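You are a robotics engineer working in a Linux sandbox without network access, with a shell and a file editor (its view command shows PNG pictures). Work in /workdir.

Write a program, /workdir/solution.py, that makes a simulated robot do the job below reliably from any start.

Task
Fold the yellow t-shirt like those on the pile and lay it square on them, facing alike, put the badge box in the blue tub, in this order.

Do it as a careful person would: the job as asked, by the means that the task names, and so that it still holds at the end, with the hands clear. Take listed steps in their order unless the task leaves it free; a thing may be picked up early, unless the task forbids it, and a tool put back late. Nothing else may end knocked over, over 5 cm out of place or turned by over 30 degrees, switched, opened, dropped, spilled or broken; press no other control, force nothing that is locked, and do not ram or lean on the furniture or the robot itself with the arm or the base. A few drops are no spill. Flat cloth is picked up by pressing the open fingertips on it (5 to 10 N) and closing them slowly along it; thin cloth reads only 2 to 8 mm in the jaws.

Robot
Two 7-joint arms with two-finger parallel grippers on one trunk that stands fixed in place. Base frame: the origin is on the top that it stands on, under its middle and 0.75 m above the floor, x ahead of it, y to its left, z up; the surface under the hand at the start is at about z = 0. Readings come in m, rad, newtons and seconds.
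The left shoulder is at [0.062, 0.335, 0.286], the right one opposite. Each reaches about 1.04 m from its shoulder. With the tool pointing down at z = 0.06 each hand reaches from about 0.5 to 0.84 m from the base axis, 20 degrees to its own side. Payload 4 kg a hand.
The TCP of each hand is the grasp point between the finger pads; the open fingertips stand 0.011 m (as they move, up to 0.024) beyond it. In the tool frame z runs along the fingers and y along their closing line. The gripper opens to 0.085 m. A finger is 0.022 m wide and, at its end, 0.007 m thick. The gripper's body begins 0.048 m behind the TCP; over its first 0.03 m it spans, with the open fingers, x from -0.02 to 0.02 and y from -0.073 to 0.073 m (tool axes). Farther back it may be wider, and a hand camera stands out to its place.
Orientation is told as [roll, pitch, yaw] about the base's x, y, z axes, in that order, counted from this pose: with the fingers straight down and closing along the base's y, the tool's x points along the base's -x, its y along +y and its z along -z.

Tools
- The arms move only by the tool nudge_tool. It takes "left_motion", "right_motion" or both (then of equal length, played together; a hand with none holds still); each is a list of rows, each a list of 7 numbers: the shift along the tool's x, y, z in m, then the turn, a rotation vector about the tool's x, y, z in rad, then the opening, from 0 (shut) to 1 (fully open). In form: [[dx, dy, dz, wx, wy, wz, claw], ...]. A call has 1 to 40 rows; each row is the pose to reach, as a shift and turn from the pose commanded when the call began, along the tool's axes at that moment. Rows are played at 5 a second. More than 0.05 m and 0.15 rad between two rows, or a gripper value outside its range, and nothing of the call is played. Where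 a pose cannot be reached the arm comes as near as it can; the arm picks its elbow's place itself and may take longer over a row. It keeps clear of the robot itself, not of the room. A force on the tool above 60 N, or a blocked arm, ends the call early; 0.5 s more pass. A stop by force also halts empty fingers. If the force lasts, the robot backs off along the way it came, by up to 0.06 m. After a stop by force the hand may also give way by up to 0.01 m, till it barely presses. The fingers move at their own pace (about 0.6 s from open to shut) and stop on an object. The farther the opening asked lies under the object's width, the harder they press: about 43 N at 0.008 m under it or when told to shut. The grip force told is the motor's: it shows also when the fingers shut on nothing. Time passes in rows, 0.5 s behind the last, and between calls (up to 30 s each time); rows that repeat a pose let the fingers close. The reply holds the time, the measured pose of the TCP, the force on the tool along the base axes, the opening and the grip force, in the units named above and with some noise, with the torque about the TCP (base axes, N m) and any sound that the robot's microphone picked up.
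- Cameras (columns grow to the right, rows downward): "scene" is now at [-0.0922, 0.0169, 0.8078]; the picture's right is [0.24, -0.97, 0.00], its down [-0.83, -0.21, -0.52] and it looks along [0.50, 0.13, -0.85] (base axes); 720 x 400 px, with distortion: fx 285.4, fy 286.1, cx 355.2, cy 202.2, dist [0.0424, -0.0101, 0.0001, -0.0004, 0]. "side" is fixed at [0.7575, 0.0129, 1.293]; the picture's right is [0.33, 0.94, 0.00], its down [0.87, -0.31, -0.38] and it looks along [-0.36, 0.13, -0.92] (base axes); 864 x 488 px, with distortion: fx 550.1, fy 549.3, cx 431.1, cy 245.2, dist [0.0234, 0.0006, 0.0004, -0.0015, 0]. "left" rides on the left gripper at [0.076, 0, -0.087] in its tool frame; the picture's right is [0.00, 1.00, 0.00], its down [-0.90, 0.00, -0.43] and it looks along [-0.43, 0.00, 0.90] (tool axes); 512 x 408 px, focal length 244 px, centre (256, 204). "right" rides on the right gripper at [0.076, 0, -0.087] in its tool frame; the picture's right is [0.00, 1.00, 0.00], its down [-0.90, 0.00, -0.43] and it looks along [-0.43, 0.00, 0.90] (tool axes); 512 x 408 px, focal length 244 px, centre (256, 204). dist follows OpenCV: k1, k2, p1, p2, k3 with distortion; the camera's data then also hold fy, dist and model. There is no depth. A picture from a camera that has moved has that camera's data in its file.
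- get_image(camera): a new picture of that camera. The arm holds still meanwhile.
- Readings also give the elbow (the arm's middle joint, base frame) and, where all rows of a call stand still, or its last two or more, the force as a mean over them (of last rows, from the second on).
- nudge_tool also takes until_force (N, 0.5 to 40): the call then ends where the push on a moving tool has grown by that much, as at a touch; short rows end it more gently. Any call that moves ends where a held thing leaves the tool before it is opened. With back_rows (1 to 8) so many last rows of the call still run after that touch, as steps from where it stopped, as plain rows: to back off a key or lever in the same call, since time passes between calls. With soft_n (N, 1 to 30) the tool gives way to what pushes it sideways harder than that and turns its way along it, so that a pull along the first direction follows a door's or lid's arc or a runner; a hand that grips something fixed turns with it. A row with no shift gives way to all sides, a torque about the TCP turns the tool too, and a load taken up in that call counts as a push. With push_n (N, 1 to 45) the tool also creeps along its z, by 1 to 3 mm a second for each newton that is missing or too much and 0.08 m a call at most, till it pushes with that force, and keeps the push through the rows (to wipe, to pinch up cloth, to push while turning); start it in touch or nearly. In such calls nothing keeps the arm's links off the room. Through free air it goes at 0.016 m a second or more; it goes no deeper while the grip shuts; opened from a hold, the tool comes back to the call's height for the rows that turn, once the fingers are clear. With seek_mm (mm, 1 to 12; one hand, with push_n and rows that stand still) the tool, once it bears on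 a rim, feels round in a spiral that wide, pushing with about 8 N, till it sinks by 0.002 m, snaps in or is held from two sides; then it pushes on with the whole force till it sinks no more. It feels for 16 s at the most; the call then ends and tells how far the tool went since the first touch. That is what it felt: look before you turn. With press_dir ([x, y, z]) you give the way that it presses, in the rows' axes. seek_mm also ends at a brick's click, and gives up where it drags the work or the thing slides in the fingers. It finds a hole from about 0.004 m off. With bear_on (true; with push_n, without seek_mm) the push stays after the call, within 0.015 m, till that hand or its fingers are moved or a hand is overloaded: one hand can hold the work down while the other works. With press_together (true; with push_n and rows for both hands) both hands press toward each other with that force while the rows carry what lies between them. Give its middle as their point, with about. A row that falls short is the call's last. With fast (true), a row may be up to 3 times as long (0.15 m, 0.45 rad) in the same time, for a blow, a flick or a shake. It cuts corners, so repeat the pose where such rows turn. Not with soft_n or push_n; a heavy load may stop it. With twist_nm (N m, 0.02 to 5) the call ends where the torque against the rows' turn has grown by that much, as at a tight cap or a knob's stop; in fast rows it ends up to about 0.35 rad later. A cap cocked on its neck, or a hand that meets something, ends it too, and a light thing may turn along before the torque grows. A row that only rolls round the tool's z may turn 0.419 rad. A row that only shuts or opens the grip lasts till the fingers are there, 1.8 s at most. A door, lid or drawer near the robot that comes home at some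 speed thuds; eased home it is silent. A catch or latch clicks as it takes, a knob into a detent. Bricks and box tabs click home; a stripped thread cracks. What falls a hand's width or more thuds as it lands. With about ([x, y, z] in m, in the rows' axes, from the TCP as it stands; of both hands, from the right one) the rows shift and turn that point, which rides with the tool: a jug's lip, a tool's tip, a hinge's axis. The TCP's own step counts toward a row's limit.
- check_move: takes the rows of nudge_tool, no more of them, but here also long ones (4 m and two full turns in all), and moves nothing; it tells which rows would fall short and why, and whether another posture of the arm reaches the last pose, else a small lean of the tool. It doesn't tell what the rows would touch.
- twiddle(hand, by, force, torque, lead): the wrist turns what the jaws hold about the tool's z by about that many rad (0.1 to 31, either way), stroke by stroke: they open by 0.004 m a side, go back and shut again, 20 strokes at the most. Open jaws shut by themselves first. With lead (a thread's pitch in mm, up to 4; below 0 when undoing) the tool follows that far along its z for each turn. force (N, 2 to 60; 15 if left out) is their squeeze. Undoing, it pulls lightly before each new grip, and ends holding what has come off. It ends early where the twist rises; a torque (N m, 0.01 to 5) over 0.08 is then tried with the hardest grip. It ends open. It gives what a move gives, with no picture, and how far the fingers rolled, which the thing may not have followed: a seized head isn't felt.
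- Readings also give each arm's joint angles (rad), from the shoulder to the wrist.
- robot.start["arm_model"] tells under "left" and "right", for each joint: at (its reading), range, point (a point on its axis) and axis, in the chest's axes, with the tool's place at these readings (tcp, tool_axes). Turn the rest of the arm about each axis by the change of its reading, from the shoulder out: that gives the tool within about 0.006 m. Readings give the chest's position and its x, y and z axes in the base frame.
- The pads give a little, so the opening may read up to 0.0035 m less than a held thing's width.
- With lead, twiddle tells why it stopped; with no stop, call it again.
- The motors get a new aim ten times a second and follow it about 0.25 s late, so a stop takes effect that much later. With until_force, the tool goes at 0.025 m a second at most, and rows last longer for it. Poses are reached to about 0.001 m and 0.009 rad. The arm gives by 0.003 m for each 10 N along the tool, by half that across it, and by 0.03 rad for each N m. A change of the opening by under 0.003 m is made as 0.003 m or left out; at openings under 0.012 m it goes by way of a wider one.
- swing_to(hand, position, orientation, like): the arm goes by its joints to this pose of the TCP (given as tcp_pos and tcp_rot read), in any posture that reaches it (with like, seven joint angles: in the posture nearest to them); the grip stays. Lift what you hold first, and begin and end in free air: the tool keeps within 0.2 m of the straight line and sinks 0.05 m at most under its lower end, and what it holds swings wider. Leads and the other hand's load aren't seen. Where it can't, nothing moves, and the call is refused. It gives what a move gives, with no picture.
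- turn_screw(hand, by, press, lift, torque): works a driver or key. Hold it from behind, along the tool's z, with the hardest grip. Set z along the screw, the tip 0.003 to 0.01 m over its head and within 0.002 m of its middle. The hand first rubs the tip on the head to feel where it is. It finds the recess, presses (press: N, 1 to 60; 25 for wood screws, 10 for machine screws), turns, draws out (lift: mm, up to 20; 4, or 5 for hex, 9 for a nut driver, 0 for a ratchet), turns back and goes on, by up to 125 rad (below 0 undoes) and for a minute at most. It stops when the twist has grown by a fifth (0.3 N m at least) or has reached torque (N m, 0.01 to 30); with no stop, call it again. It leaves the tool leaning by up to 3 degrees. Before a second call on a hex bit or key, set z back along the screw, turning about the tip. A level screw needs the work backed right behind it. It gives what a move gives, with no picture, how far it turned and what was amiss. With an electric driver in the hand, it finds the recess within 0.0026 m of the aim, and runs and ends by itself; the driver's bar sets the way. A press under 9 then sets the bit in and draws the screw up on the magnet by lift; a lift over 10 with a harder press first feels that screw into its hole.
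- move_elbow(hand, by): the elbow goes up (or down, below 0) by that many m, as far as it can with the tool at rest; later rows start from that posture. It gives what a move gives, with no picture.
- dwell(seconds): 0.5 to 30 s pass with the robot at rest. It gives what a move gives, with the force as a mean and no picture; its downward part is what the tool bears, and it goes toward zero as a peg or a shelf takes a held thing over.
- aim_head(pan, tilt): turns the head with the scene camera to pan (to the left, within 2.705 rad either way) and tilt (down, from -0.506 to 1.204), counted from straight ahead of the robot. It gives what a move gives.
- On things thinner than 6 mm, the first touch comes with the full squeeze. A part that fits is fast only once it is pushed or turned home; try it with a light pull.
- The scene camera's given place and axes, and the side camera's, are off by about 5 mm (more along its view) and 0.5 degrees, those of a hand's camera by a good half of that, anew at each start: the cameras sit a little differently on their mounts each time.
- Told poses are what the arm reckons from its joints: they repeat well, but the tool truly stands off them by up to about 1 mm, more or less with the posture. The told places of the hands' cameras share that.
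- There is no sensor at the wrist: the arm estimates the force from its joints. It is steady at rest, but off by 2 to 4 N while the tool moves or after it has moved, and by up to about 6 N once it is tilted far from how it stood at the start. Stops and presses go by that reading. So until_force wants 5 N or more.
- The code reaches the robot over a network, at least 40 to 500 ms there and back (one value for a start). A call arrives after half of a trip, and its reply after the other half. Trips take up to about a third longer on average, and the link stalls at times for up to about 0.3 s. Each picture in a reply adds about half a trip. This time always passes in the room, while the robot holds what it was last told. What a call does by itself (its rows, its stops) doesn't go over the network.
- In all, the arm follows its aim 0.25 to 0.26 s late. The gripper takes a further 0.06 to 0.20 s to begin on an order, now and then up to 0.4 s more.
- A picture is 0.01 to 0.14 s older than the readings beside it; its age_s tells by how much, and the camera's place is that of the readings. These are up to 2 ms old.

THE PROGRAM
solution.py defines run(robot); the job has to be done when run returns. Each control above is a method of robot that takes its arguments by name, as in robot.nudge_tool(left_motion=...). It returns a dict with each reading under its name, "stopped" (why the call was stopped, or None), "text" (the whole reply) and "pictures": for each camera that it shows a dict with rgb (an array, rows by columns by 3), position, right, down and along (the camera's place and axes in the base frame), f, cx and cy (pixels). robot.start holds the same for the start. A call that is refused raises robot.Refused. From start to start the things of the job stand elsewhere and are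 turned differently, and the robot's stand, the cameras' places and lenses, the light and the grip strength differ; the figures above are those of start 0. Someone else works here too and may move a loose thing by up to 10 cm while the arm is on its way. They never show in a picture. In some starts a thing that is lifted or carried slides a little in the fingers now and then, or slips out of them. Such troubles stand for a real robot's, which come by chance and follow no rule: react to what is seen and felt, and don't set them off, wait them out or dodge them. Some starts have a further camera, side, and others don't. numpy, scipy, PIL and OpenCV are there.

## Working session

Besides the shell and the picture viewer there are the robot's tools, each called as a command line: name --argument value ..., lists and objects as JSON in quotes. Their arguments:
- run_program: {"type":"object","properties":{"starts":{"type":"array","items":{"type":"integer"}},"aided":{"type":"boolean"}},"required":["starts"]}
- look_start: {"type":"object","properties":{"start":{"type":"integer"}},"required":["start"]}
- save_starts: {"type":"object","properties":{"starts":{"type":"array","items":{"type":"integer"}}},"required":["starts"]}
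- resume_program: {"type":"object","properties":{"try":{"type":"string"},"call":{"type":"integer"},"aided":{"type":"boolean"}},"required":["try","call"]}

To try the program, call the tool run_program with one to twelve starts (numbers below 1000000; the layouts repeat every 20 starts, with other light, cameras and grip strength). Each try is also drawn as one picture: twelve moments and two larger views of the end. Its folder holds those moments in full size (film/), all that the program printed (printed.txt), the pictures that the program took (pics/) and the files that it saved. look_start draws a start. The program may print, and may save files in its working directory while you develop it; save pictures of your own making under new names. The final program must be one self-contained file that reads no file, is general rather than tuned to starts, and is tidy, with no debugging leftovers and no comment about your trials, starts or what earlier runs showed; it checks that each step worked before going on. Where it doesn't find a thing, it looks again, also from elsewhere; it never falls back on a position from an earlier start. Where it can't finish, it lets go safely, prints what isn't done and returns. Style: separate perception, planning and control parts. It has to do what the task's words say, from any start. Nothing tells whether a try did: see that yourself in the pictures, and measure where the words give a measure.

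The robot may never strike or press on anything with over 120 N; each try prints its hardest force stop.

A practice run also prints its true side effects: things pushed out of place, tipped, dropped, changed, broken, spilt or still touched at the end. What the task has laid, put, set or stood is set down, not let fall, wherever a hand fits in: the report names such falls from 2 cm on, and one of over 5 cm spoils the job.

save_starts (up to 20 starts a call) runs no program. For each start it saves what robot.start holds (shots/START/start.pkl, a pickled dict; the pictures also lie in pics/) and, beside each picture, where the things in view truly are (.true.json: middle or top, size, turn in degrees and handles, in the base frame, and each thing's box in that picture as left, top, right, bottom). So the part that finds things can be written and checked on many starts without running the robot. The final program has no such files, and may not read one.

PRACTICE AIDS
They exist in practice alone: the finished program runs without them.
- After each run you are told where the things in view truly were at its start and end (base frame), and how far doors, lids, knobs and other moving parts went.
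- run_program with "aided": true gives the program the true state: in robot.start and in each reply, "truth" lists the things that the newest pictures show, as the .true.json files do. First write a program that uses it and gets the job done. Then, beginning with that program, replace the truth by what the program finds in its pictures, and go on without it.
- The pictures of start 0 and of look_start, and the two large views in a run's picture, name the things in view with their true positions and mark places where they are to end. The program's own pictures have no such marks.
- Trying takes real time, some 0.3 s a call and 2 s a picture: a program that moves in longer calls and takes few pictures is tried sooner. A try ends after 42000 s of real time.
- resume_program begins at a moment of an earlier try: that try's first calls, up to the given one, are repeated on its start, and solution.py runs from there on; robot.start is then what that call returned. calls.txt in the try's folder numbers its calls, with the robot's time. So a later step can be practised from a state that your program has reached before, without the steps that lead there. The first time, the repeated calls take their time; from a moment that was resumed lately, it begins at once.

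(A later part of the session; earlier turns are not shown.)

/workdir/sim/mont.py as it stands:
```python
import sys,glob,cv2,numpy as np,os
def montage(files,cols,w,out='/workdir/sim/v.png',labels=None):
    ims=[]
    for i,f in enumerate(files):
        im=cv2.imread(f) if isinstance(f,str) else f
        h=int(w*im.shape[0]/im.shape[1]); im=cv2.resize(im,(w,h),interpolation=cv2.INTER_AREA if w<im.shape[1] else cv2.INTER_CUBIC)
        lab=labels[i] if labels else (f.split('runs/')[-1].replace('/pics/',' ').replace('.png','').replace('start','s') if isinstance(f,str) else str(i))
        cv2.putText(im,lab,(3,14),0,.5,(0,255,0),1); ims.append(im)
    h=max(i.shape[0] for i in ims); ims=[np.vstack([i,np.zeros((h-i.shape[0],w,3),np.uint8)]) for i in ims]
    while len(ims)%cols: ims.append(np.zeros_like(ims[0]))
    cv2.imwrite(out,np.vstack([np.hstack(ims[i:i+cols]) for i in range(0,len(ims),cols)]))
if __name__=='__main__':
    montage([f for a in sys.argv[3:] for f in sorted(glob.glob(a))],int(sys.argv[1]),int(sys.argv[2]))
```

```bash
cd /workdir; cat src/f_shirt.py
```

```text
# ================================================================ the job: the shirt

PINCH_GAP, PINCH_FORCE = 0.05, 8.0
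NEAR_X = 0.215                  # x at which the hands end when they lay the shirt toward the robot
RIGHT_END = -0.225              # y from which the spread shirt lies
FOLD_X = 0.43                   # x of the half-folded shirt's middle
DIAGONAL = 0.68                 # a shirt that hangs this long is held by a corner
LOWEST_REACH = 0.18             # z under which a level hand's camera would meet the basket
TUCK = 0.02                     # cloth taken up by a pinch and the round of a fold


class Folder:
    """Spreads the shirt out, folds it and lays it on the pile."""

    def __init__(self, rig, desk):
        self.rig, self.desk = rig, desk

    # ---------------------------------------------------------------- gripping

    def require(self, *hands):
        if not all(self.rig.holds_cloth(hand) for hand in hands):
            raise Trouble('the shirt is not in the fingers')

    def pinch(self, spots, height=0.0):
        """Press the open fingertips on flat cloth and close them along it. Spots: hand -> (point, yaw)."""
        down = {hand: touching(hand, at_height(point, height + 0.004), yaw, PINCH_GAP)
                for hand, (point, yaw) in spots.items()}
        self.rig.hop({hand: shifted(down[hand], (0, 0, 0.04)) for hand in down}, {**down, 'speed': 0.1})
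        gaps = PINCH_GAP * np.array([1, 1, 0.75, 0.5, 0.25, 0])
        self.rig.play({hand: np.array([shifted(down[hand], gap=gap) for gap in gaps]) for hand in down},
                      push_n=PINCH_FORCE)
        self.require(*down)

    def release(self, *hands):
        loose = {hand: shifted(self.rig.now[hand], gap=0.04) for hand in hands}
        self.rig.move(loose, {'rows': 1}, {hand: shifted(loose[hand], (0, 0, 0.11)) for hand in hands}, speed=0.25)

    def put_down(self):
        """Lower whatever the hands hold to the table's middle and let go of it."""
        hands = [hand for hand in HANDS if self.rig.holds_cloth(hand)]
        if hands:
            spots = {hand: (0.45, -0.02 + 0.12 * SIDE[hand] * (len(hands) - 1)) for hand in hands}
            high = max(0.3, *(self.rig.tip(hand)[2] for hand in hands))
            for hand in set(HANDS) - set(hands):
                self.rig.hop({hand: upright(hand, (0.42, 0.45 * SIDE[hand], 0.35), gap=OPEN)})
            self.rig.try_move(*({hand: upright(hand, (*spots[hand], z)) for hand in hands} for z in (high, 0.05)))
        self.release(*HANDS)

    def survey(self):
        """Look at the table with both hands and the head."""
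        self.rig.hop({hand: viewpoint(hand, np.array([0.43, y]), 0.42, 90.0 * SIDE[hand])
                      for hand, y in (('left', 0.31), ('right', -0.09))})
        return Cloth([self.rig.look(camera) for camera in (*HANDS, 'scene')], self.desk.pile)

    # ---------------------------------------------------------------- from a heap to two corners

    def pick_up(self, cloth):
        """Take the heap by a fold on its top; give the hand that has it."""
        hand = 'left' if cloth.thickest_spot()[1] > 0.15 else 'right'
        self.rig.hop({OTHER[hand]: reaching_in(OTHER[hand], (0.6, 0.1 * SIDE[OTHER[hand]], 0.35), 0.2, OPEN),
                      hand: viewpoint(hand, cloth.thickest_spot(), 0.33)})
        spot = Cloth([self.rig.look(hand)], self.desk.pile, 0.05).thickest_spot()
        for z in (0.085, 0.055, 0.025) if self.desk.basket.covers(spot) else ():
            down = upright(hand, at_height(spot, z), gap=0.06)
            self.rig.move({hand: shifted(down, (0, 0, 0.08))}, {hand: down}, {hand: shifted(down, gap=0)}, speed=0.3)
            if self.rig.holds_cloth(hand):
                return hand
        self.pinch({hand: (spot, outward(hand, spot))})
        return hand

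    def find_tip(self, holder):
        """Bring the free hand's camera level with the lowest lobe; give its place once it is still."""
        rig, taker, last = self.rig, OTHER[holder], None
        for _ in range(8):
            self.require(holder)
            head = rig.look('scene')
            hanging = hanging_cloth(head, rig.tip(holder), self.desk.pile)
            if not len(hanging):
                continue
            rough = lowest_part(hanging, 0.02)
            height = max(rough[2] + 0.02, LOWEST_REACH)
            if abs(height - rig.tip(taker)[2]) > 0.05:
                rig.move({taker: reaching_in(taker, at_height(rig.tip(holder), height), 0.17, OPEN)})
                continue
            tip = hanging_tip(rig.look(taker), head, rig.tip(holder), self.desk.pile, 0.022)
            if tip is not None and last is not None and norm(tip - last) < 0.015:
                return (tip + last) / 2
            last = tip
        if last is None:
            raise Trouble('the end of the hanging shirt is not to be seen')
        return last

    def take_tip(self, holder):
        """Grip the lowest lobe of the hanging shirt with the free hand."""
        rig, taker = self.rig, OTHER[holder]
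        for depth in (0.02, 0.035, 0.03):
            tip = self.find_tip(holder)
            there = reaching_in(taker, tip, -depth, OPEN)
            rig.move({taker: reaching_in(taker, tip, 0.08, OPEN)}, {taker: there, 'speed': 0.2},
                     {taker: shifted(there, gap=0)})
            if rig.holds_cloth(taker):
                return
            rig.move({taker: reaching_in(taker, tip, 0.17, OPEN)})
        raise Trouble('the end of the hanging shirt cannot be gripped')

    def hand_over(self, holder):
        """Raise the lower grip over the upper one, which then lets go."""
        rig, riser = self.rig, OTHER[holder]
        length = norm(rig.tip(holder) - rig.tip(riser)) - 0.03
        top = hanging_pose(riser, 0.97)
        below = top[:3] + length * np.array([0, 0.2 * SIDE[holder], -0.98])
        end = {riser: top, holder: reaching_in(holder, below, 0.0, 0.0)}
        rig.move(*wheel(rig.now, end, riser), speed=0.35, calm=5)
        rig.move({holder: shifted(end[holder], gap=OPEN)}, {'rows': 2},
                 {holder: reaching_in(holder, below, 0.15, OPEN)},
                 {holder: reaching_in(holder, at_height(top, 0.26), 0.17, OPEN)})

    def take_corners(self, holder):
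        """Regrip by the lowest point till the hands have two opposite corners, and hold them level."""
        rig = self.rig
        high = upright(holder, at_height(rig.tip(holder), 0.6))
        rig.move({holder: high}, {holder: hanging_pose(holder, 0.85)}, speed=0.35, calm=6)
        for regrips in range(5):
            self.take_tip(holder)
            length = norm(rig.tip('left') - rig.tip('right'))
            if regrips and length > DIAGONAL - 0.02 * (regrips - 1):
                break
            self.hand_over(holder)
            holder = OTHER[holder]
        else:
            raise Trouble('the shirt does not unfurl')
        end = {hand: upright(hand, (0.70, 0.155 + SIDE[hand] * length / 2, 0.55), 90.0 * SIDE[hand]) for hand in HANDS}
        rig.move(*wheel(rig.now, end, OTHER[holder]), speed=0.35, calm=5)
        self.require(*HANDS)

    # ---------------------------------------------------------------- spreading

    def take_side(self):
        """Lay the shirt doubled along its diagonal, keep the hem corner and pinch the sleeve on its side."""
        rig = self.rig
        hold = Hold(rig.now)
        rig.carry(hold, (0.73, 0.155, 0.5, 90), (NEAR_X, 0.155, 0.015, 90), calm=3)
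        cloth = Cloth([rig.look('scene')], self.desk.pile)
        match, hem_hand, place, side, angle = find_doubled_shirt(cloth, {hand: rig.tip(hand) for hand in HANDS})
        if match < 0.7 or angle < 25:
            raise Trouble('the shirt is not held by a hem corner and the sleeve across')
        hand = OTHER[hem_hand]
        self.release(hand)
        rig.hop({hand: viewpoint(hand, place.world((side * 0.25, 0.16)), 0.3)})
        cloth = Cloth([rig.look(hand)], self.desk.pile)
        sleeve = along_outline(PATTERN * (side, 1), 0.008)
        place = cloth.snap(place, sleeve[(abs(sleeve[:, 0]) > 0.16) & (sleeve[:, 1] < 0.42)])
        self.pinch({hand: sleeve_spot(cloth, place, side)})
        hold = Hold(rig.now)
        hold.twist[hem_hand] = 90.0 * SIDE[hem_hand] - 90
        return hold, hem_hand

    def spread(self, hold, hem_hand):
        """Lift the shirt by one side and lay it out toward the robot."""
        rig = self.rig
        y = RIGHT_END + hold.span / 2 + (0.1 if hem_hand == 'left' else 0.015)
        line = 90 + 2 * SIDE[hem_hand]
        x, _, _, turn = hold.stance
        rig.carry(hold, (max(x, 0.45), y, 0.3, (turn + line) / 2), (0.62, y, 0.66, line), (0.8, y, 0.63, line))
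        self.require(*HANDS)
        rig.try_move(hold.waypoints(hold.stance, 0.05), speed=0.025, until_force=6)
        hold.span = Hold(rig.now).span - 0.006
        rig.carry(hold, (NEAR_X + 0.015, y, 0.025, line), (NEAR_X, y, 0.01, line), calm=3)
        self.release(*HANDS)

    def take_far_side(self, cloth, place):
        """Pinch the hem corner and the sleeve on the side away from the robot."""
        side = np.sign(place.axes[0, 0])
        hem_hand = 'left' if place.axes[1, 1] > 0 else 'right'
        self.pinch({hem_hand: hem_spot(cloth, place, side), OTHER[hem_hand]: sleeve_spot(cloth, place, side)})
        return Hold(self.rig.now), hem_hand

    # ---------------------------------------------------------------- folding

    def fold_in_half(self, cloth, place):
        """Lift the shirt by both side seams and lay it down with the lower half underneath."""
        length = self.desk.pile.size[0] + TUCK
        spots = {}
        for hand in HANDS:
            across = SIDE[hand] * place.axes[0]
            seam = cloth.edge(place.world((SIDE[hand] * side_seam(length), length)), across)
            spots[hand] = (seam - 0.016 * across, place.angle)
        self.pinch(spots)
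        hold = Hold(self.rig.now)
        x, y, _, line = hold.stance
        self.rig.carry(hold, (x, y, 0.2, line), (FOLD_X, y, length + 0.05, line), (FOLD_X, 0.0, length + 0.05, 0),
                       (FOLD_X, RIGHT_END - 0.025, length + 0.03, 0))
        self.require(*HANDS)
        end = RIGHT_END + length - 0.015
        self.rig.carry(hold, (FOLD_X, end - 0.015, 0.025, 0), (FOLD_X, end, 0.01, 0), speed=0.25, calm=3)
        self.release(*HANDS)

    def lay_on_pile(self, cloth, place):
        """Pinch both layers along one side fold and let the shirt down on the pile in a zigzag."""
        rig, pile = self.rig, self.desk.pile
        u = pile.size[1] / 2 + TUCK
        length = place.local(cloth.edge(place.world((u, pile.size[0])), place.axes[1]))[1]
        hidden_hem = 2 * length - SHIRT_LENGTH + TUCK
        grips = np.array([(u, max(hidden_hem, top_edge(u)) + 0.025), (u, length - 0.022)])
        self.pinch({hand: (place.world(grip), place.angle + 90) for hand, grip in zip(('right', 'left'), grips)})
        hold = Hold(rig.now)
        x, y, _, line = hold.stance
        stances = zigzag(pile, grips)
        high = stances[0][2]
        rig.carry(hold, (x - 0.05, y, 0.2, line), (x - 0.12, y, high, line), stances[0], speed=0.25)
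        self.require(*HANDS)
        rig.carry(hold, *stances[1:], speed=0.2, calm=2)
        self.release(*HANDS)

    # ---------------------------------------------------------------- the whole fold

    def next_step(self):
        """Do what the shirt, as it lies, needs next; tell whether it is then on the pile."""
        cloth, desk = self.survey(), self.desk
        if not cloth.area:
            raise Trouble('the shirt is not to be seen')
        state, place = assess(cloth, desk.pile)
        if state == 'halved':
            desk.slide_board(PILE_NEAR)
            self.lay_on_pile(cloth, place)
            return True
        if 'pile' in desk.homes:
            desk.slide_board(desk.homes['pile'][1])
        if state == 'flat':
            self.fold_in_half(cloth, place)
        elif state == 'open':
            self.spread(*self.take_far_side(cloth, place))
        else:
            self.take_corners(self.pick_up(cloth))
            self.spread(*self.take_side())
        return False

    def fold(self):
        for _ in range(14):
            try:
                if self.next_step():
                    return
            except Trouble as trouble:
                print(f'Trying again: {trouble}.')
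                self.put_down()
        raise Trouble('the shirt could not be folded')


# ================================================================ the job

def run(robot):
    rig = Rig(robot)
    desk = Desk(rig)
    folder = Folder(rig, desk)
    rig.swing('right', viewpoint('right', RIGHT_ZONE.mean(0), 0.42, 0.0))
    rig.swing('left', viewpoint('left', LEFT_ZONE.mean(0) + (0.17, 0), 0.36, 0.0))
    rig.aim_head((0.55, 0.085, 0.07))
    desk.survey()
    desk.make_room()
    folder.fold()
    rig.hop({'right': upright('right', (0.42, -0.3, 0.3), gap=OPEN)})
    desk.slide_board(desk.homes['pile'][1], desk.pile.top + 0.025)
    desk.slide_basket(desk.homes['basket'][1])
    if 'tray' in desk.homes:
        desk.slide_tray(desk.homes['tray'])
    desk.put_box_in_tub()
    rig.hop({hand: upright(hand, (0.42, 0.35 * SIDE[hand], 0.35), gap=OPEN) for hand in HANDS})
```

```bash
cd /workdir/sim; cat go.py; cat world.py; head -60 a.txt | cut -c1-220
```

```text
"""run the whole program in the stand-in"""
import os,sys,time,shutil,glob,traceback,re
os.environ['OMP_NUM_THREADS']=os.environ['OPENBLAS_NUM_THREADS']='1'
from world import *
cv2.setNumThreads(1)
import mont
np.set_printoptions(precision=3,suppress=True,linewidth=200)
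for _f in sorted(glob.glob('/workdir/src/?_*.py')): exec(compile(open(_f).read(),_f,'exec'))
def brief(x):
    if isinstance(x,Block): return f'B({x.origin} {x.angle:.0f} {x.size})'
    if isinstance(x,Place): return f'P({x.origin} {x.angle:.0f})'
    if isinstance(x,(tuple,list)): return '('+','.join(map(brief,x))+')'
    if isinstance(x,float): return f'{x:.3f}'
    return str(x) if isinstance(x,(str,int,np.ndarray,type(None),np.bool_)) else ''
R=None; STOP=[None]
class Stop(BaseException): pass
def trace(owner,name,state=False):
    get=(lambda:getattr(owner,name)) if owner else (lambda:globals()[name]); fn=get()
    def w(*a,**k):
        if state: checkpoint(name,a[0])
        try: r=fn(*a,**k)
        except Trouble as e: print(f'[{R.calls}] t={R.t:.0f} {name} TROUBLE {e}'); raise
        print(f'[{R.calls}] t={R.t:.0f}/{R.awake:.0f} {name} {brief(r)}',*([{h:R.held_uv(h).mean(0).tolist() and np.round(R.held_uv(h).mean(0),2).tolist() for h in HANDS if len(R.h[h].att)}] if owner is Folder else []))
        if name==STOP[0]: raise Stop()
        return r
    setattr(owner,name,w) if owner else globals().__setitem__(name,w)
def checkpoint(name,f):
    R.save(f'{R.out}/ck{R.calls:03d}.pkl'); pickle.dump(({k:v for k,v in f.desk.__dict__.items() if k!='rig'},f.rig.now),open(f'{R.out}/ck{R.calls:03d}.st','wb'))
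for n in('pick_up','find_tip','take_tip','hand_over','take_corners','take_side','spread','take_far_side','fold_in_half','lay_on_pile','pinch','put_down'): trace(Folder,n)
trace(Folder,'next_step',True)
for n in('survey','find_basket','slide_basket','slide_board','slide_tray','put_box_in_tub'): trace(Desk,n)
for n in('assess','find_doubled_shirt'): trace(None,n)
def outline(res=.002):
    P=C.POS[:,:2]; o=P.min(0)-.02; m=np.zeros((np.ptp(P,axis=0)[::-1]/res+21).astype(int),np.uint8)
    for t in C.TRI: cv2.fillConvexPoly(m,np.rint((P[t]-o)/res).astype(np.int32),1)
    return m,o,res
def score(r):
    T=r.th['pile']; L=T.local(C.POS[:,:3]); a=np.c_[-L[:,1],L[:,0]]; n=T.local(r.point(0,.03))
    print('RESULT x',a[:,0].min().round(3),a[:,0].max().round(3),'y',a[:,1].min().round(3),a[:,1].max().round(3),'size',np.ptp(a,axis=0),'neck',np.array([-n[1],n[0]]),'top',C.POS[:,2].max().round(3))
    print({k:(np.round(T.c-T.c0,3).tolist()) for k,T in r.th.items()})
def go(n,stop=None,ck=None,tag='',**par):
    global R; out=f'/workdir/sim/o/{n}{tag}'; STOP[0]=stop
    if ck: state=open(ck[:-3]+'st','rb').read(); shutil.copy(ck,f'/tmp/ck{os.getpid()}.pkl')
    shutil.rmtree(out,ignore_errors=True); os.makedirs(out); R=Robot(n,out=out,**par); t=time.time()
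    try:
        if ck:
            R.load(f'/tmp/ck{os.getpid()}.pkl'); C.params(**{**R.par,**par}); rig=Rig(R); d,rig.now=pickle.loads(state); desk=Desk(rig); desk.__dict__.update(d); Folder(rig,desk).fold()
        else: run(R)
    except Stop: pass
    except Exception: print(traceback.format_exc()[-700:])
    for h in HANDS:
        Q=np.array([q for c,k,q,d in R.qlog if k==h]); D=[(abs(d).max().round(2),c,int(abs(d).argmax())) for c,k,q,d in R.qlog if k==h]; print(h,'q',Q.min(0).round(1),Q.max(0).round(1),'steps',sorted({c:(float(a),c,j) for a,c,j in sorted(D)}.values())[::-1][:4])
    score(R); print('wall',round(time.time()-t),'sim',round(R.t),'awake',round(R.awake)); return R
if __name__=='__main__':
    go(int(sys.argv[1]),**eval('dict('+','.join(sys.argv[2:])+')'))
"""local stand-in for the robot and its room"""
import numpy as np,pickle,json,cv2,os,copy,time
from scipy.spatial.transform import Rotation as Rot
import cloth as C,render as RD
from kin import Arm
R0=np.diag([-1.,1,-1]); HS=('left','right'); DT=.02
def tipz(w): return float(np.interp(w,[.013,.029,.042,.059,.072,.085],[.024,.0236,.022,.019,.0157,.011]))
def Rz(a): c,s=np.cos(a),np.sin(a); return np.array([[c,-s,0],[s,c,0],[0,0,1]])
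def segdist(a,b,c,d):
    u,v,m=b-a,d-c,a-c; uu,vv,x,y,z=u@u+1e-9,v@v+1e-9,u@v,u@m,v@m
    s=np.clip((x*z-y*vv)/(uu*vv-x*x+1e-12),0,1); t=np.clip((x*s+z)/vv,0,1); s=np.clip((x*t-y)/uu,0,1)
    return np.linalg.norm(m+u*s-v*t)
class Thing:
    def __init__(s,t,mat):
        s.c=np.array(t.get('centre',t.get('top')),float); sz=t['size']; s.s=np.array([sz[0],sz[1],sz[2] if len(sz)>2 else .035])/2; s.yaw=np.radians(t['yaw']); s.mat=mat
        if 'top' in t: s.c[2]=.0175
        s.c0=s.c.copy(); s.yaw0=s.yaw
    def local(s,p): return (p-s.c)@Rz(s.yaw)
    def walls(s):
        R=Rz(s.yaw); a,b,c=s.s
        return [(s.c+R@np.array(o),R,np.array(z)) for o,z in(((a,0,0),(.002,b,c)),((-a,0,0),(.002,b,c)),((0,b,0),(a,.002,c)),((0,-b,0),(a,.002,c)),((0,0,.002-c),(a,b,.002)))]
class Hand:
    def __init__(s,start,h):
        s.arm=Arm(start,h); s.q=s.arm.q0.copy(); s.w=s.aim_w=.085; s.reset(); s.F=np.zeros(3); s.att=np.zeros(0,int); s.loc=np.zeros((0,3)); s.side=np.zeros(0); s.stop_w=0; s.thing=None; s.shut=False
    def reset(s):
        s.p,s.R,P,_=s.arm.fk(s.q); s.J=P[[1,3,5]]; s.cmd=(s.p.copy(),s.R.copy()); s.hist=[s.pack(s.p,s.R,s.J)]*20
    def pack(s,p,R,J): return np.vstack([p,R,J])
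    def caps(s):
        t=tipz(s.w); y=s.w/2+.0035; L=[]
        for g in(1,-1): L+=[(x,g*y,t-.004,x,g*y,t-.04,.004) for x in(.007,-.007)]+[(0,g*(y+.012),t-.045,0,g*(.03+s.w*.35),-.075,.012)]
        L+=[(0,0,-.088,0,0,-.15,.038),(.065,-.035,-.112,.065,.035,-.112,.016),(0,0,-.16,0,0,-.31,.043)]; L=np.array(L)
        A=np.vstack([s.p+L[:,:3]@s.R.T,s.J[1],s.J[0],s.J[0]*[1,1,0]]); B=np.vstack([s.p+L[:,3:6]@s.R.T,s.J[2],s.J[1],s.J[0]])
        return A,B,np.r_[L[:,6],.045,.048,.048]
class Robot:
    class Refused(Exception): pass
    def __init__(s,n,out=None,verbose=True,layers=9,**par):
        s.rng=np.random.default_rng(n); s.n=n; s.out=out; s.verbose=verbose; s.layers=layers; s.par=par; C.params(**par); s.calls=0; s.warned=set(); s.film=[]; s.warnings=[]
        s.base=pickle.load(open(f'/workdir/shots/{n%20}/start.pkl','rb')); tr={}
        for cam in('scene','left','right','side'):
            for t in json.load(open(f'/workdir/shots/{n%20}/pics/000_{cam}.true.json'))['things']:
                tr[t['name']+('2' if t['name'].startswith('folded') and t['centre'][2]<.025 else '')]=t
        pl=tr.get('folded yellow t-shirt') or tr.get('folded yellow t-shirt2') or dict(centre=[.376,.732,.035],size=[.286,.372,.02],yaw=92); tr['folded yellow t-shirt']=pl
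        tr.setdefault('shirt board',dict(centre=[*pl['centre'][:2],.003],size=[.32,.39,.006],yaw=91)); tr.setdefault('helper tray',dict(centre=[*tr['badge box']['centre'][:2],.005],size=[.105,.085,.009],yaw=tr['badge box']['yaw']))
        s.th={k:Thing(tr[nm],m) for k,nm,m in(('basket','shirt basket',5),('board','shirt board',6),('pile','folded yellow t-shirt',12),('box','badge box',7),('tub','fair tub',8),('tray','helper tray',9))}
        p=s.th['pile']; p.c[2]=.0255; p.s[:]=.139,.178,.0195; p.c[0]+=.005; p.c0=p.c.copy()
        s.h={h:Hand(s.base,h) for h in HS}; s.t=0; s.head=list(s.base['head pan, tilt']); s.quiet=0; s.awake=0; s.prev=None
        s.err={c:(s.rng.normal(0,k*.003,3),Rot.from_rotvec(s.rng.normal(0,k*.005,3)).as_matrix()) for c,k in(('scene',1),('left',.55),('right',.55))}
        s.heap(); s.start=s.reply(); s.start['arm_model']=s.base['arm_model']; s.start['pictures']={c:s.picture(c) for c in('scene','left','right')}
    def heap(s):
        f=f'/workdir/sim/heaps/{s.n%40}.npy'; b=s.th['basket']
        if not os.path.exists(f):
            r=np.random.default_rng(s.n%40); k=r.integers(C.N); C.POS[:,:2]=(C.UV-C.UV[k])@Rz(r.random()*6.3)[:2,:2]; C.POS[:,2]=.8+r.random(C.N)*.003; C.DV[:]=0
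            C.BC[0,:3]=[0,0,-.02]; C.BX[0,0]=1; C.BY[0,1]=1; C.BS[0,:3]=[2,2,.02]; C.CNT[:5]=0,0,0,1,1; C.AI[:3]=k; C.AW[0]=[1,0,0,1]; C.AT[0]=C.POS[k]; C.AV[0]=0; C.frames(400); C.AV[0,2]=-.25*C.H
            for i in range(900):
                if C.AT[0,2]<.1: C.CNT[4]=0
                C.frames(1); d=np.hypot(C.POS[:,0],C.POS[:,1]); C.POS[:,:2]*=np.where(d>.095,1-np.minimum(d-.095,.001)/np.maximum(d,.01),1)[:,None]
            os.makedirs('/workdir/sim/heaps',exist_ok=True); np.save(f,C.POS)
        C.POS[:]=np.load(f); C.POS[:,:2]+=b.c[:2]; C.POS[:,2]+=.003; C.DV[:]=0; C.HELD[:]=0; C.CNT[4]=0
    def warn(s,key,*a):
        if (s.calls,key) not in s.warned:
            s.warned.add((s.calls,key)); m=f'!! [{s.calls}] t={s.t:.1f} {key} '+' '.join(map(str,a)); s.warnings.append(m)
            if s.verbose: print(m)
    def support(s,p):
        z=0
        for k in('board','pile'):
            t=s.th[k]
            if (abs(t.local(p)[:2])<t.s[:2]-(.004 if k=='board' else 0)).all(): z=max(z,t.c[2]+t.s[2])
        return z
    def grip(s,H,w0):
        t=tipz(H.w)
        if H.w>w0+1e-6 and H.w>H.stop_w+.003:
            H.att=H.att[:0]; H.loc=H.loc[:0]; H.side=H.side[:0]; H.stop_w=0; H.shut=False
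            if H.thing:
                T=s.th[H.thing[0]]; floor=T.s[2]+(.004 if H.thing[0]=='box' else 0)
                if T.c[2]-floor>.012: s.warn('drop',H.thing[0],round(T.c[2]-floor,3))
                T.c[2]=floor; H.thing=None
        if H.w>=w0 or H.shut: return
        for k in('box','basket','tray'):
            T=s.th[k]; l=T.local(H.p); y=abs(H.R[:,1]@Rz(T.yaw)); ax=int(y[:2].argmax()); low=l[2]-t
            if k=='box': hit=(abs(l[:2])<T.s[:2]).all() and low<T.s[2]-.003 and H.w<2*T.s[ax]; wd=2*T.s[ax]-.003
            else: hit=abs(abs(l[ax])-T.s[ax])<.03 and abs(l[1-ax])<T.s[1-ax] and low<T.s[2]-.003 and H.w<.008 and H.R[2,2]<-.8; wd=.004
            if hit:
                T.c+=Rz(T.yaw)[:,ax]*(l[ax] if k=='box' else l[ax]-np.sign(l[ax])*T.s[ax]); H.thing=(k,(T.c-H.p)@H.R,Rz(T.yaw)[:,0]@H.R); H.stop_w=wd; H.shut=True; return
        if np.abs(C.POS[:,:3]-H.p).max(1).min()>.08: return
        L=(C.samples()-H.p)@H.R; new=[]
        if H.w<.011:
            k=np.where((abs(L[:,0])<.012)&(L[:,2]<t+.001)&(L[:,2]>t-.037)&(abs(L[:,1])<.009))[0]; H.shut=True
            if len(k) or len(H.att): H.stop_w=float(np.clip(.002+len(k)*.00005,.002,.009))
            new=[(i,0) for i in k]; L[:,1]*=.4
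        else:
            for g in(1,-1):
                tip=H.p+H.R@np.array([0,g*(H.w/2+.0035),t]); z=min((tip+H.R[:,0]*x)[2] for x in(.011,-.011))
                if z-s.support(tip)<.005 and not (H.side==g).any():
                    new+=[(i,g) for i in np.where((abs(L[:,0])<.012)&(L[:,2]>t-.008)&(L[:,2]<t+.012)&(abs(L[:,1]*g-H.w/2-.0035)<.005))[0]]
            if new and s.layers<9:
                new.sort(key=lambda e:L[e[0],2]); seeds=[]; keep=[]
                for i,g in new:
                    mine=[j for j,f in seeds if f==g]
                    if any(np.linalg.norm(C.SUV[i]-C.SUV[j])<.03 for j in mine): keep.append((i,g))
                    elif len(mine)<s.layers: seeds.append((i,g)); keep.append((i,g))
                new=keep
        for i,g in new:
            if len(H.att)<60 and (not len(H.att) or np.linalg.norm(C.SUV[H.att]-C.SUV[i],axis=1).min()>.013):
                H.att=np.r_[H.att,i]; H.side=np.r_[H.side,g]; H.loc=np.vstack([H.loc,L[i]-[0,g*H.w/2,t]])
    def tick(s):
        s.t+=DT; caps=[]
        for h,H in s.h.items():
            M=np.mean(H.hist[-20:-5],0); U,_,Vt=np.linalg.svd(M[1:4]); H.R=U@Vt; H.p=M[0].copy(); H.J=M[4:]; w0=H.w
            H.w=float(np.clip(max(H.aim_w,H.stop_w),H.w-.0025,H.w+.0025)); H.F=np.zeros(3)
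            if H.p[2]>.08: H.wall=0
            if H.p[2]<.11:
                tips=[H.p+H.R@np.array([x,g*(H.w/2+.0035),tipz(H.w)]) for x in(.011,-.011) for g in(1,-1)]
                B=s.th['board']
                for p in tips:
                    l=B.local(p); d=B.s[:2]-abs(l[:2])
                    if p[2]<.005 and 0<d.min()<.004: ax=int(d.argmin()); sh=-Rz(B.yaw)[:,ax]*np.sign(l[ax])*d.min(); B.c+=sh; s.th['pile'].c+=sh
                K=s.th['basket']
                for p in tips:
                    l=K.local(p); d=l[0]-K.s[0]; side=getattr(H,'wall',0)
                    if p[2]<.06 and abs(l[1])<K.s[1] and abs(d)<.07:
                        if not side: H.wall=side=np.sign(d)
                        if d*side<0:
                            sh=np.array([0,d,0]); inside=(abs(K.local(C.POS[:,:3]))[:,:2]<K.s[:2]).all(1).mean()>.8; K.c+=sh
                            if inside: C.POS[:,1]+=d
                d=max(s.support(p)-p[2] for p in tips)
                if H.thing: T=s.th[H.thing[0]]; d=max(d,T.s[2]+(.004 if H.thing[0]=='box' else 0)-(H.p+H.R@H.thing[1])[2])
                if d>0: H.p[2]+=d; H.F[2]=d*3300
                if d>.01: s.warn('press',h,round(d*3300))
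            s.grip(H,w0); caps.append(H.caps())
            if H.thing: T=s.th[H.thing[0]]; T.c=H.p+H.R@H.thing[1]; x=H.R@H.thing[2]; T.yaw=np.arctan2(x[1],x[0])
        Y,X=s.th['tray'],s.th['box']; l=Y.local(X.c)
        if X.c[2]<.022 and (abs(l[:2])<(.02,.022)).all(): Y.c+=Rz(Y.yaw)@np.r_[l[:2]-np.clip(l[:2],(-.012,-.014),(.012,.014)),0]
        caps.append((np.array([[0,0,0.]]),np.array([[-.14,0,.8]]),np.array([.025])))
        bk=s.th['basket']; Q=bk.c+np.array([[1,1,0],[1,-1,0],[-1,-1,0],[-1,1,0]])*bk.s@Rz(bk.yaw).T
        for z in(-.018,.002,.022): caps.append((Q+[0,0,z],np.roll(Q,1,0)+[0,0,z],np.full(4,.008)))
        A,B,R=(np.concatenate(x) for x in zip(*caps)); s.cap=(A,B,R)
        if s.prev is None: s.prev=(A,B)
        held=sum(len(H.att) for H in s.h.values()); moving=max(abs(A-s.prev[0]).max(),abs(B-s.prev[1]).max())>1e-5
        if moving and round(s.t/DT)%10==0 and not s.ghost: s.check(A,B,R)
        near=any(np.abs(C.POS[:,:3]-H.p).max(1).min()<.075 for H in s.h.values()) or (moving and s.th['board'].c[1]!=getattr(s,'by',0) and C.POS[:,1].max()>s.th['board'].c[1]-.2); s.by=s.th['board'].c[1]
        if held or near: s.quiet=0
        if s.quiet<25:
            n=len(R); K=5*C.SUB; C.CA[:n,:3]=s.prev[0]; C.CB[:n,:3]=s.prev[1]; C.CAV[:n,:3]=(A-s.prev[0])/K; C.CBV[:n,:3]=(B-s.prev[1])/K; C.CR[:n]=R+.001; C.CMU[:n]=.5; C.CNT[2]=n; C.CSKIP[:]=0
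            for j,H in enumerate(s.h.values()):
                if len(H.att): C.CSKIP[[12*j+i for i in(0,1,3,4)]]=1
            bx=[((.3475,.24,-.02),0,(.3975,.68,.02)),((.3475,1.43,-.02),0,(.6,.5,.02))]+[(T.c,T.yaw,T.s) for k,T in s.th.items() if k not in('basket','tray')]
            for k,(c,a,z) in enumerate(bx): C.BV[k,:3]=(c-C.BC[k,:3])/K if k in(2,3) and abs(c-C.BC[k,:3]).max()<.01 else 0; C.BC[k,:3]=c; C.BX[k,:2]=np.cos(a),np.sin(a); C.BY[k,:2]=-np.sin(a),np.cos(a); C.BS[k,:3]=z
            C.CNT[3]=len(bx); C.HELD[:]=0; n=0
            for H in s.h.values():
                m=len(H.att)
                if m:
                    tg=H.p+(H.loc+np.c_[0*H.side,H.side*H.w/2,0*H.side+tipz(H.w)])@H.R.T; old=getattr(H,'tg',np.zeros((0,3))); cur=C.samples(H.att); cur[:len(old)]=old[:m]; H.tg=tg
                    W=C.SW[H.att]; C.AI[n*3:(n+m)*3]=C.SI[H.att].ravel(); C.AW[n:n+m]=np.c_[W,1/(W*W).sum(1)]; C.AT[n:n+m,:3]=cur; C.AV[n:n+m,:3]=(tg-cur)/K; C.HELD[C.SI[H.att][W>0]]=1; H.sl=slice(n,n+m); n+=m
                    if not H.shut:
                        k=np.abs(C.POS[:,:3]-H.p+[0,0,.02]).max(1)<H.w/2; C.DV[k&(C.HELD==0),2]+=2e-5
                else: H.tg=np.zeros((0,3))
            C.CNT[4]=n; C.AF[:n]=0; x0=C.POS.copy(); C.frames(5); s.awake+=DT
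            for H in s.h.values():
                if len(H.att): H.F=H.F-C.AF[H.sl,:3].sum(0)/K*C.MASS/C.HH
            s.quiet=s.quiet+1 if np.percentile(np.abs(C.POS-x0).max(1),98)/DT<.03 else 0
            for k in('box','tub'):
                T=s.th[k]
                if round(s.t/DT)%10==0 and (abs(T.local(C.POS[:,:3]))<T.s+.003).all(1).any(): s.warn('cloth touches',k)
        s.prev=(A,B)
    def check(s,A,B,R):
        for i in(0,3,2,5,6,7,8,9,10):
            for j in(12,15,14,17,18,19,20,21,22,23,24):
                d=segdist(A[i],B[i],A[j],B[j])-R[i]-R[j]
                if d<.02: s.warn('self',i,j,round(d,3))
        for o in(0,12):
            for i in(0,3,6,7,8,9):
                for j in(11+12-o,24,11+o):
                    if segdist(A[o+i],B[o+i],A[j],B[j])-R[o+i]-R[j]<.02: s.warn('self',o+i,j)
            for i in(2,5,6,7,8,9):
                for p in(A[o+i],B[o+i],(A[o+i]+B[o+i])/2):
                    if p[2]-R[o+i]<s.support(p)+.003: s.warn('link low',o+i,p.round(3))
            H=s.h[HS[o//12]]
            for i in range(9):
                for k in('box','tub','basket'):
                    T=s.th[k]
                    for p in(A[o+i],B[o+i]):
                        l=abs(T.local(p))-T.s-R[o+i]
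                        if (l<0).all() and not(H.thing and H.thing[0]==k) and (k=='box' or l[:2].max()>-2*R[o+i]): s.warn('hand touches',k,o+i)
    def idle(s,T):
        for _ in range(int(round(T/DT))):
            for H in s.h.values(): H.hist=H.hist[-19:]+[H.hist[-1]]
            s.tick()
    def reply(s,stopped=None):
        r={'stopped':stopped,'text':stopped or '','t':round(s.t,1),'pictures':{},'chest position':s.base['chest position'],'chest axes':s.base['chest axes'],'head pan, tilt':list(s.head)}
        for h,H in s.h.items():
            r.update({h+'_tcp_pos':H.p.round(4).tolist(),h+'_tcp_rot':Rot.from_matrix(H.R@R0).as_euler('xyz').round(3).tolist(),h+'_force':(H.F+s.rng.normal(0,.6,3)).round(1).tolist(),h+'_width':round(H.w,4),h+'_joint angles':H.q.round(3).tolist(),h+'_elbow':H.J[1].tolist(),h+'_grip_force':40. if H.aim_w<=H.stop_w else 0.})
        return r
    def nudge_tool(s,left_motion=None,right_motion=None,fast=False,until_force=None,push_n=None):
        s.calls+=1; rows={h:np.array(m,float) for h,m in zip(HS,(left_motion,right_motion)) if m is not None}; n=len(next(iter(rows.values())))
        for h,M in rows.items():
            Q=np.vstack([np.zeros(7),M]); r=Rot.from_rotvec(Q[:,3:6]); d=(r[:-1].inv()*r[1:]).as_rotvec(); k=3 if fast else 1
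            if len(M)!=n or n>40 or np.linalg.norm(np.diff(Q[:,:3],axis=0),axis=1).max()>.05*k or np.linalg.norm(d,axis=1).max()>.15*k or M[:,6].min()<0 or M[:,6].max()>1: raise s.Refused(f'bad rows {h}')
        s.idle(.14); base={h:s.h[h].cmd for h in rows}; stopped=None; short=False; F0={h:s.h[h].F.copy() for h in rows}; creep={h:0 for h in rows}
        for i in range(n):
            goal={}; T=10
            for h,M in rows.items():
                H=s.h[h]; p,R=base[h]; P=p+R@M[i,:3]+R[:,2]*creep[h]; Q=R@Rot.from_rotvec(M[i,3:6]).as_matrix(); q,e,a=(H.q,0,0) if s.ghost else H.arm.ik(P,Q,H.q,30); x,Y,J,_=H.arm.fk(q)
                if s.ghost: J=J*0+[0,0,3]
                if e>.003 or a>.02: s.warn('SHORT',h,i,P.round(3),round(e,3),q.round(2)); short=True; P,Q=x,Y
                T=max(T,int(abs(q-H.q).max()/(2.6 if fast else 1.3)/DT))
                if until_force: T=max(T,int(np.linalg.norm(P-H.cmd[0])/.025/DT))
                if np.linalg.norm(P-H.cmd[0])<1e-3 and M[i,6]*.085<H.aim_w-.003: T=max(T,int((H.w-M[i,6]*.085)/.0025)+25)
                if push_n: creep[h]+=float(np.clip((push_n-H.F[2])*.0003,-.002,.0032))
                s.qlog.append((s.calls,h,q.copy(),q-H.q)); H.q=q; goal[h]=(H.hist[-1],H.pack(P,Q,J[[1,3,5]])); H.cmd=(P,Q); H.aim_w=M[i,6]*.085
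            for k in range(T):
                for h,H in s.h.items(): H.hist=H.hist[-19:]+[goal[h][0]+(goal[h][1]-goal[h][0])*(k+1)/T if h in goal else H.hist[-1]]
                s.tick()
                if until_force and any(np.linalg.norm(s.h[h].F-F0[h])>until_force for h in rows):
                    stopped='force'
                    for h in rows: H=s.h[h]; H.hist=[H.pack(H.p-[0,0,H.F[2]/3300],H.R,H.J)]*20; H.cmd=(H.hist[0][0].copy(),H.R.copy())
                    break
            if s.out and s.dense and i%s.dense==s.dense-1: s.snap(f'{s.calls}.{i}')
            if stopped or short: break
        s.idle(.5); r=s.reply(stopped); s.idle(.14); s.snap(str(s.calls)); return r
    dense=0; ghost=False; qlog=[]
    def swing_to(s,hand,position,orientation,like=None):
        s.calls+=1; H=s.h[hand]; R=Rot.from_euler('xyz',orientation).as_matrix()@R0; q,e,a=H.arm.ik(np.array(position),R,np.array(like if like is not None else H.q,float),300)
        if e>.003 or a>.02: raise s.Refused('no posture')
        q0=H.q.copy()
        for k in range(1,61): H.q=q0+(q-q0)*k/60; H.reset(); s.tick()
        s.t+=6; return s.reply()
    def dwell(s,seconds): s.calls+=1; s.idle(seconds+.6); return s.reply()
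    def aim_head(s,pan,tilt): s.calls+=1; s.head=[pan,tilt]; s.idle(1.4); return s.reply()
    def get_image(s,camera):
        s.calls+=1; s.idle(.06); p=s.picture(camera); s.idle(.14)
        if s.out: cv2.imwrite(f'{s.out}/{s.calls:03d}_{camera}.png',p['rgb'][...,::-1]); json.dump({k:np.array(v).tolist() for k,v in p.items() if k!='rgb'},open(f'{s.out}/{s.calls:03d}_{camera}.json','w'))
        return {'stopped':None,'text':'','pictures':{camera:p}}
    def parts(s,arms=True):
        L=[RD.cloth_part()]
        for k,T in s.th.items():
            for b in(T.walls() if k in('basket','tub') else[(T.c,Rz(T.yaw),T.s)]): L.append((*RD.box(*b),T.mat,None))
        T=s.th["pile"]; q=np.array([[-1,-1],[1,-1],[1,1],[-1,1]])*T.s[:2]
        L.append((T.c+np.c_[q*[1,-1],np.full(4,T.s[2]+2e-4)]@Rz(T.yaw).T,np.tile([0,0,1.],(4,1)),np.array([[0,1,2],[0,2,3]]),1 if T.mat==12 else 9,q+[0,.186])); L.append((*RD.box(np.array([.07,.6,.002]),np.eye(3),(.1,.2,.002)),11,None))
        for H in s.h.values():
            A,B,R=H.caps()
            for i in range(12 if arms else 8):
                if i!=7: L.append((*RD.capsule(A[i],B[i],R[i]),4 if i<7 else 3,None))
        return L
    def picture(s,cam):
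        b=s.base['pictures'][cam]
        if cam=='scene':
            a,t=s.head; al=Rz(a)@[np.cos(t),0,-np.sin(t)]; rt=Rz(a)@[0,-1,0]; dn=np.cross(al,rt); o=np.array([-.16,0,.875])+.0935*al-.025*dn
        else:
            H=s.h[cam]; o=H.p+H.R@[.076,0,-.087]; rt=H.R[:,1]; al=H.R@[-.4305,0,.9026]; dn=np.cross(al,rt)
        p=dict(position=o,right=rt,down=dn,along=al,f=b['f'],cx=b['cx'],cy=b['cy'],age_s=.05); d,E=s.err[cam]
        p['rgb']=RD.render({**p,'position':o+d,'right':E@rt,'down':E@dn,'along':E@al},b['rgb'].shape[1::-1],s.parts(),s.rng); return p
    def view(s,top=False,size=(480,360)):
        cam=RD.lookat(np.array([.39,.26,2.5]),(.4,.26,0),size[0]*1.8,size) if top else RD.lookat(np.array([1.75,-.35,1.05]),(.4,.25,.3),size[0]*1.05,size)
        return RD.render(cam,size,s.parts(not top))[...,::-1].copy()
    def snap(s,label):
        if s.out: im=np.vstack([s.view(),s.view(True)[30:330]]); cv2.putText(im,f'{s.n}: {label} t={s.t:.0f}',(4,16),0,.6,(0,255,0),2); cv2.imwrite(f'{s.out}/f{s.calls:03d}_{int(s.t*10):05d}.jpg',im)
    def save(s,f):
        d={k:v for k,v in s.__dict__.items() if k not in('out','verbose')}; pickle.dump((d,C.POS.copy(),C.DV.copy()),open(f,'wb'))
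    def load(s,f):
        d,C.POS[:],C.DV[:]=pickle.load(open(f,'rb')); s.__dict__.update(d); s.start={**s.start,**s.reply()}
    def held_uv(s,h): H=s.h[h]; return C.SUV[H.att].round(2)
    def point(s,u,v): return C.samples([int(np.argmin(np.hypot(*(C.SUV-[u,v]).T)))])[0]
[19] t=32/1 survey None
[31] t=49/1 slide_tray None
[33] t=50/1 find_basket B([ 0.405 -0.096] 4 [0.31 0.24 0.06])
!! [36] t=57.6 hand touches basket 13
[38] t=64/10 find_basket B([ 0.405 -0.369] 4 [0.31 0.24 0.06])
[38] t=64/10 slide_basket None
[42] t=67/10 assess (heap,None)
[46] t=75/14 pick_up right {'right': [0.06, 0.26]}
[53] t=82/21 find_tip [ 0.574 -0.059  0.537] {'right': [0.06, 0.26]}
[54] t=85/24 take_tip None {'left': [-0.02, 0.64], 'right': [0.06, 0.26]}
[56] t=92/31 hand_over None {'left': [-0.02, 0.64]}
[64] t=94/34 find_tip [0.635 0.073 0.406] {'left': [-0.02, 0.64]}
[65] t=97/37 take_tip None {'left': [-0.02, 0.64], 'right': [-0.21, 0.08]}
[67] t=104/44 hand_over None {'right': [-0.21, 0.08]}
[73] t=107/46 find_tip [ 0.555 -0.08   0.392] {'right': [-0.21, 0.08]}
[74] t=110/49 take_tip None {'left': [0.1, 0.67], 'right': [-0.21, 0.08]}
[76] t=116/56 hand_over None {'left': [0.1, 0.67]}
[88] t=120/59 find_tip [0.59  0.099 0.333] {'left': [0.1, 0.67]}
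[89] t=123/62 take_tip None {'left': [0.1, 0.67], 'right': [-0.1, 0.03]}
[91] t=130/69 hand_over None {'right': [-0.1, 0.03]}
[107] t=134 find_tip TROUBLE the end of the hanging shirt is not to be seen
[107] t=134 take_tip TROUBLE the end of the hanging shirt is not to be seen
[107] t=134 take_corners TROUBLE the end of the hanging shirt is not to be seen
[107] t=134 next_step TROUBLE the end of the hanging shirt is not to be seen
Trying again: the end of the hanging shirt is not to be seen.
[110] t=143/82 put_down None {}
[114] t=146/85 assess (heap,None)
[118] t=153/88 pinch None {'right': [-0.11, 0.26]}
[118] t=153/88 pick_up right {'right': [-0.11, 0.26]}
[127] t=159 find_tip TROUBLE the end of the hanging shirt is not to be seen
[127] t=159 take_tip TROUBLE the end of the hanging shirt is not to be seen
[127] t=159 take_corners TROUBLE the end of the hanging shirt is not to be seen
[127] t=159 next_step TROUBLE the end of the hanging shirt is not to be seen
Trying again: the end of the hanging shirt is not to be seen.
[130] t=168/103 put_down None {}
[134] t=171/106 assess (heap,None)
[138] t=179/113 pinch None {'right': [-0.06, 0.26]}
[138] t=179/113 pick_up right {'right': [-0.06, 0.26]}
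[147] t=185 find_tip TROUBLE the end of the hanging shirt is not to be seen
[147] t=185 take_tip TROUBLE the end of the hanging shirt is not to be seen
[147] t=185 take_corners TROUBLE the end of the hanging shirt is not to be seen
[147] t=185 next_step TROUBLE the end of the hanging shirt is not to be seen
Trying again: the end of the hanging shirt is not to be seen.
[150] t=194/129 put_down None {}
[154] t=197/132 assess (heap,None)
[158] t=205/139 pinch None {'right': [-0.29, 0.17]}
[158] t=205/139 pick_up right {'right': [-0.29, 0.17]}
[163] t=210/145 find_tip [ 0.632 -0.045  0.546] {'right': [-0.29, 0.17]}
[164] t=214/149 take_tip None {'left': [0.16, 0.36], 'right': [-0.29, 0.17]}
[166] t=221/156 hand_over None {'left': [0.16, 0.36]}
[182] t=225/160 find_tip [0.614 0.069 0.48 ] {'left': [0.16, 0.36]}
[183] t=228/163 take_tip None {'left': [0.16, 0.36], 'right': [-0.3, 0.15]}
[185] t=235/169 hand_over None {'right': [-0.3, 0.15]}
[191] t=237/172 find_tip [ 0.541 -0.029  0.49 ] {'right': [-0.3, 0.15]}
[192] t=240/175 take_tip None {'left': [0.18, 0.36], 'right': [-0.3, 0.15]}
[194] t=247/181 hand_over None {'left': [0.18, 0.36]}
[200] t=249/184 find_tip [0.562 0.077 0.486] {'left': [0.18, 0.36]}
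[201] t=252/187 take_tip None {'left': [0.18, 0.36], 'right': [-0.32, 0.16]}
[203] t=258/193 hand_over None {'right': [-0.32, 0.16]}
[209] t=261/195 find_tip [ 0.536 -0.016  0.486] {'right': [-0.32, 0.16]}
```

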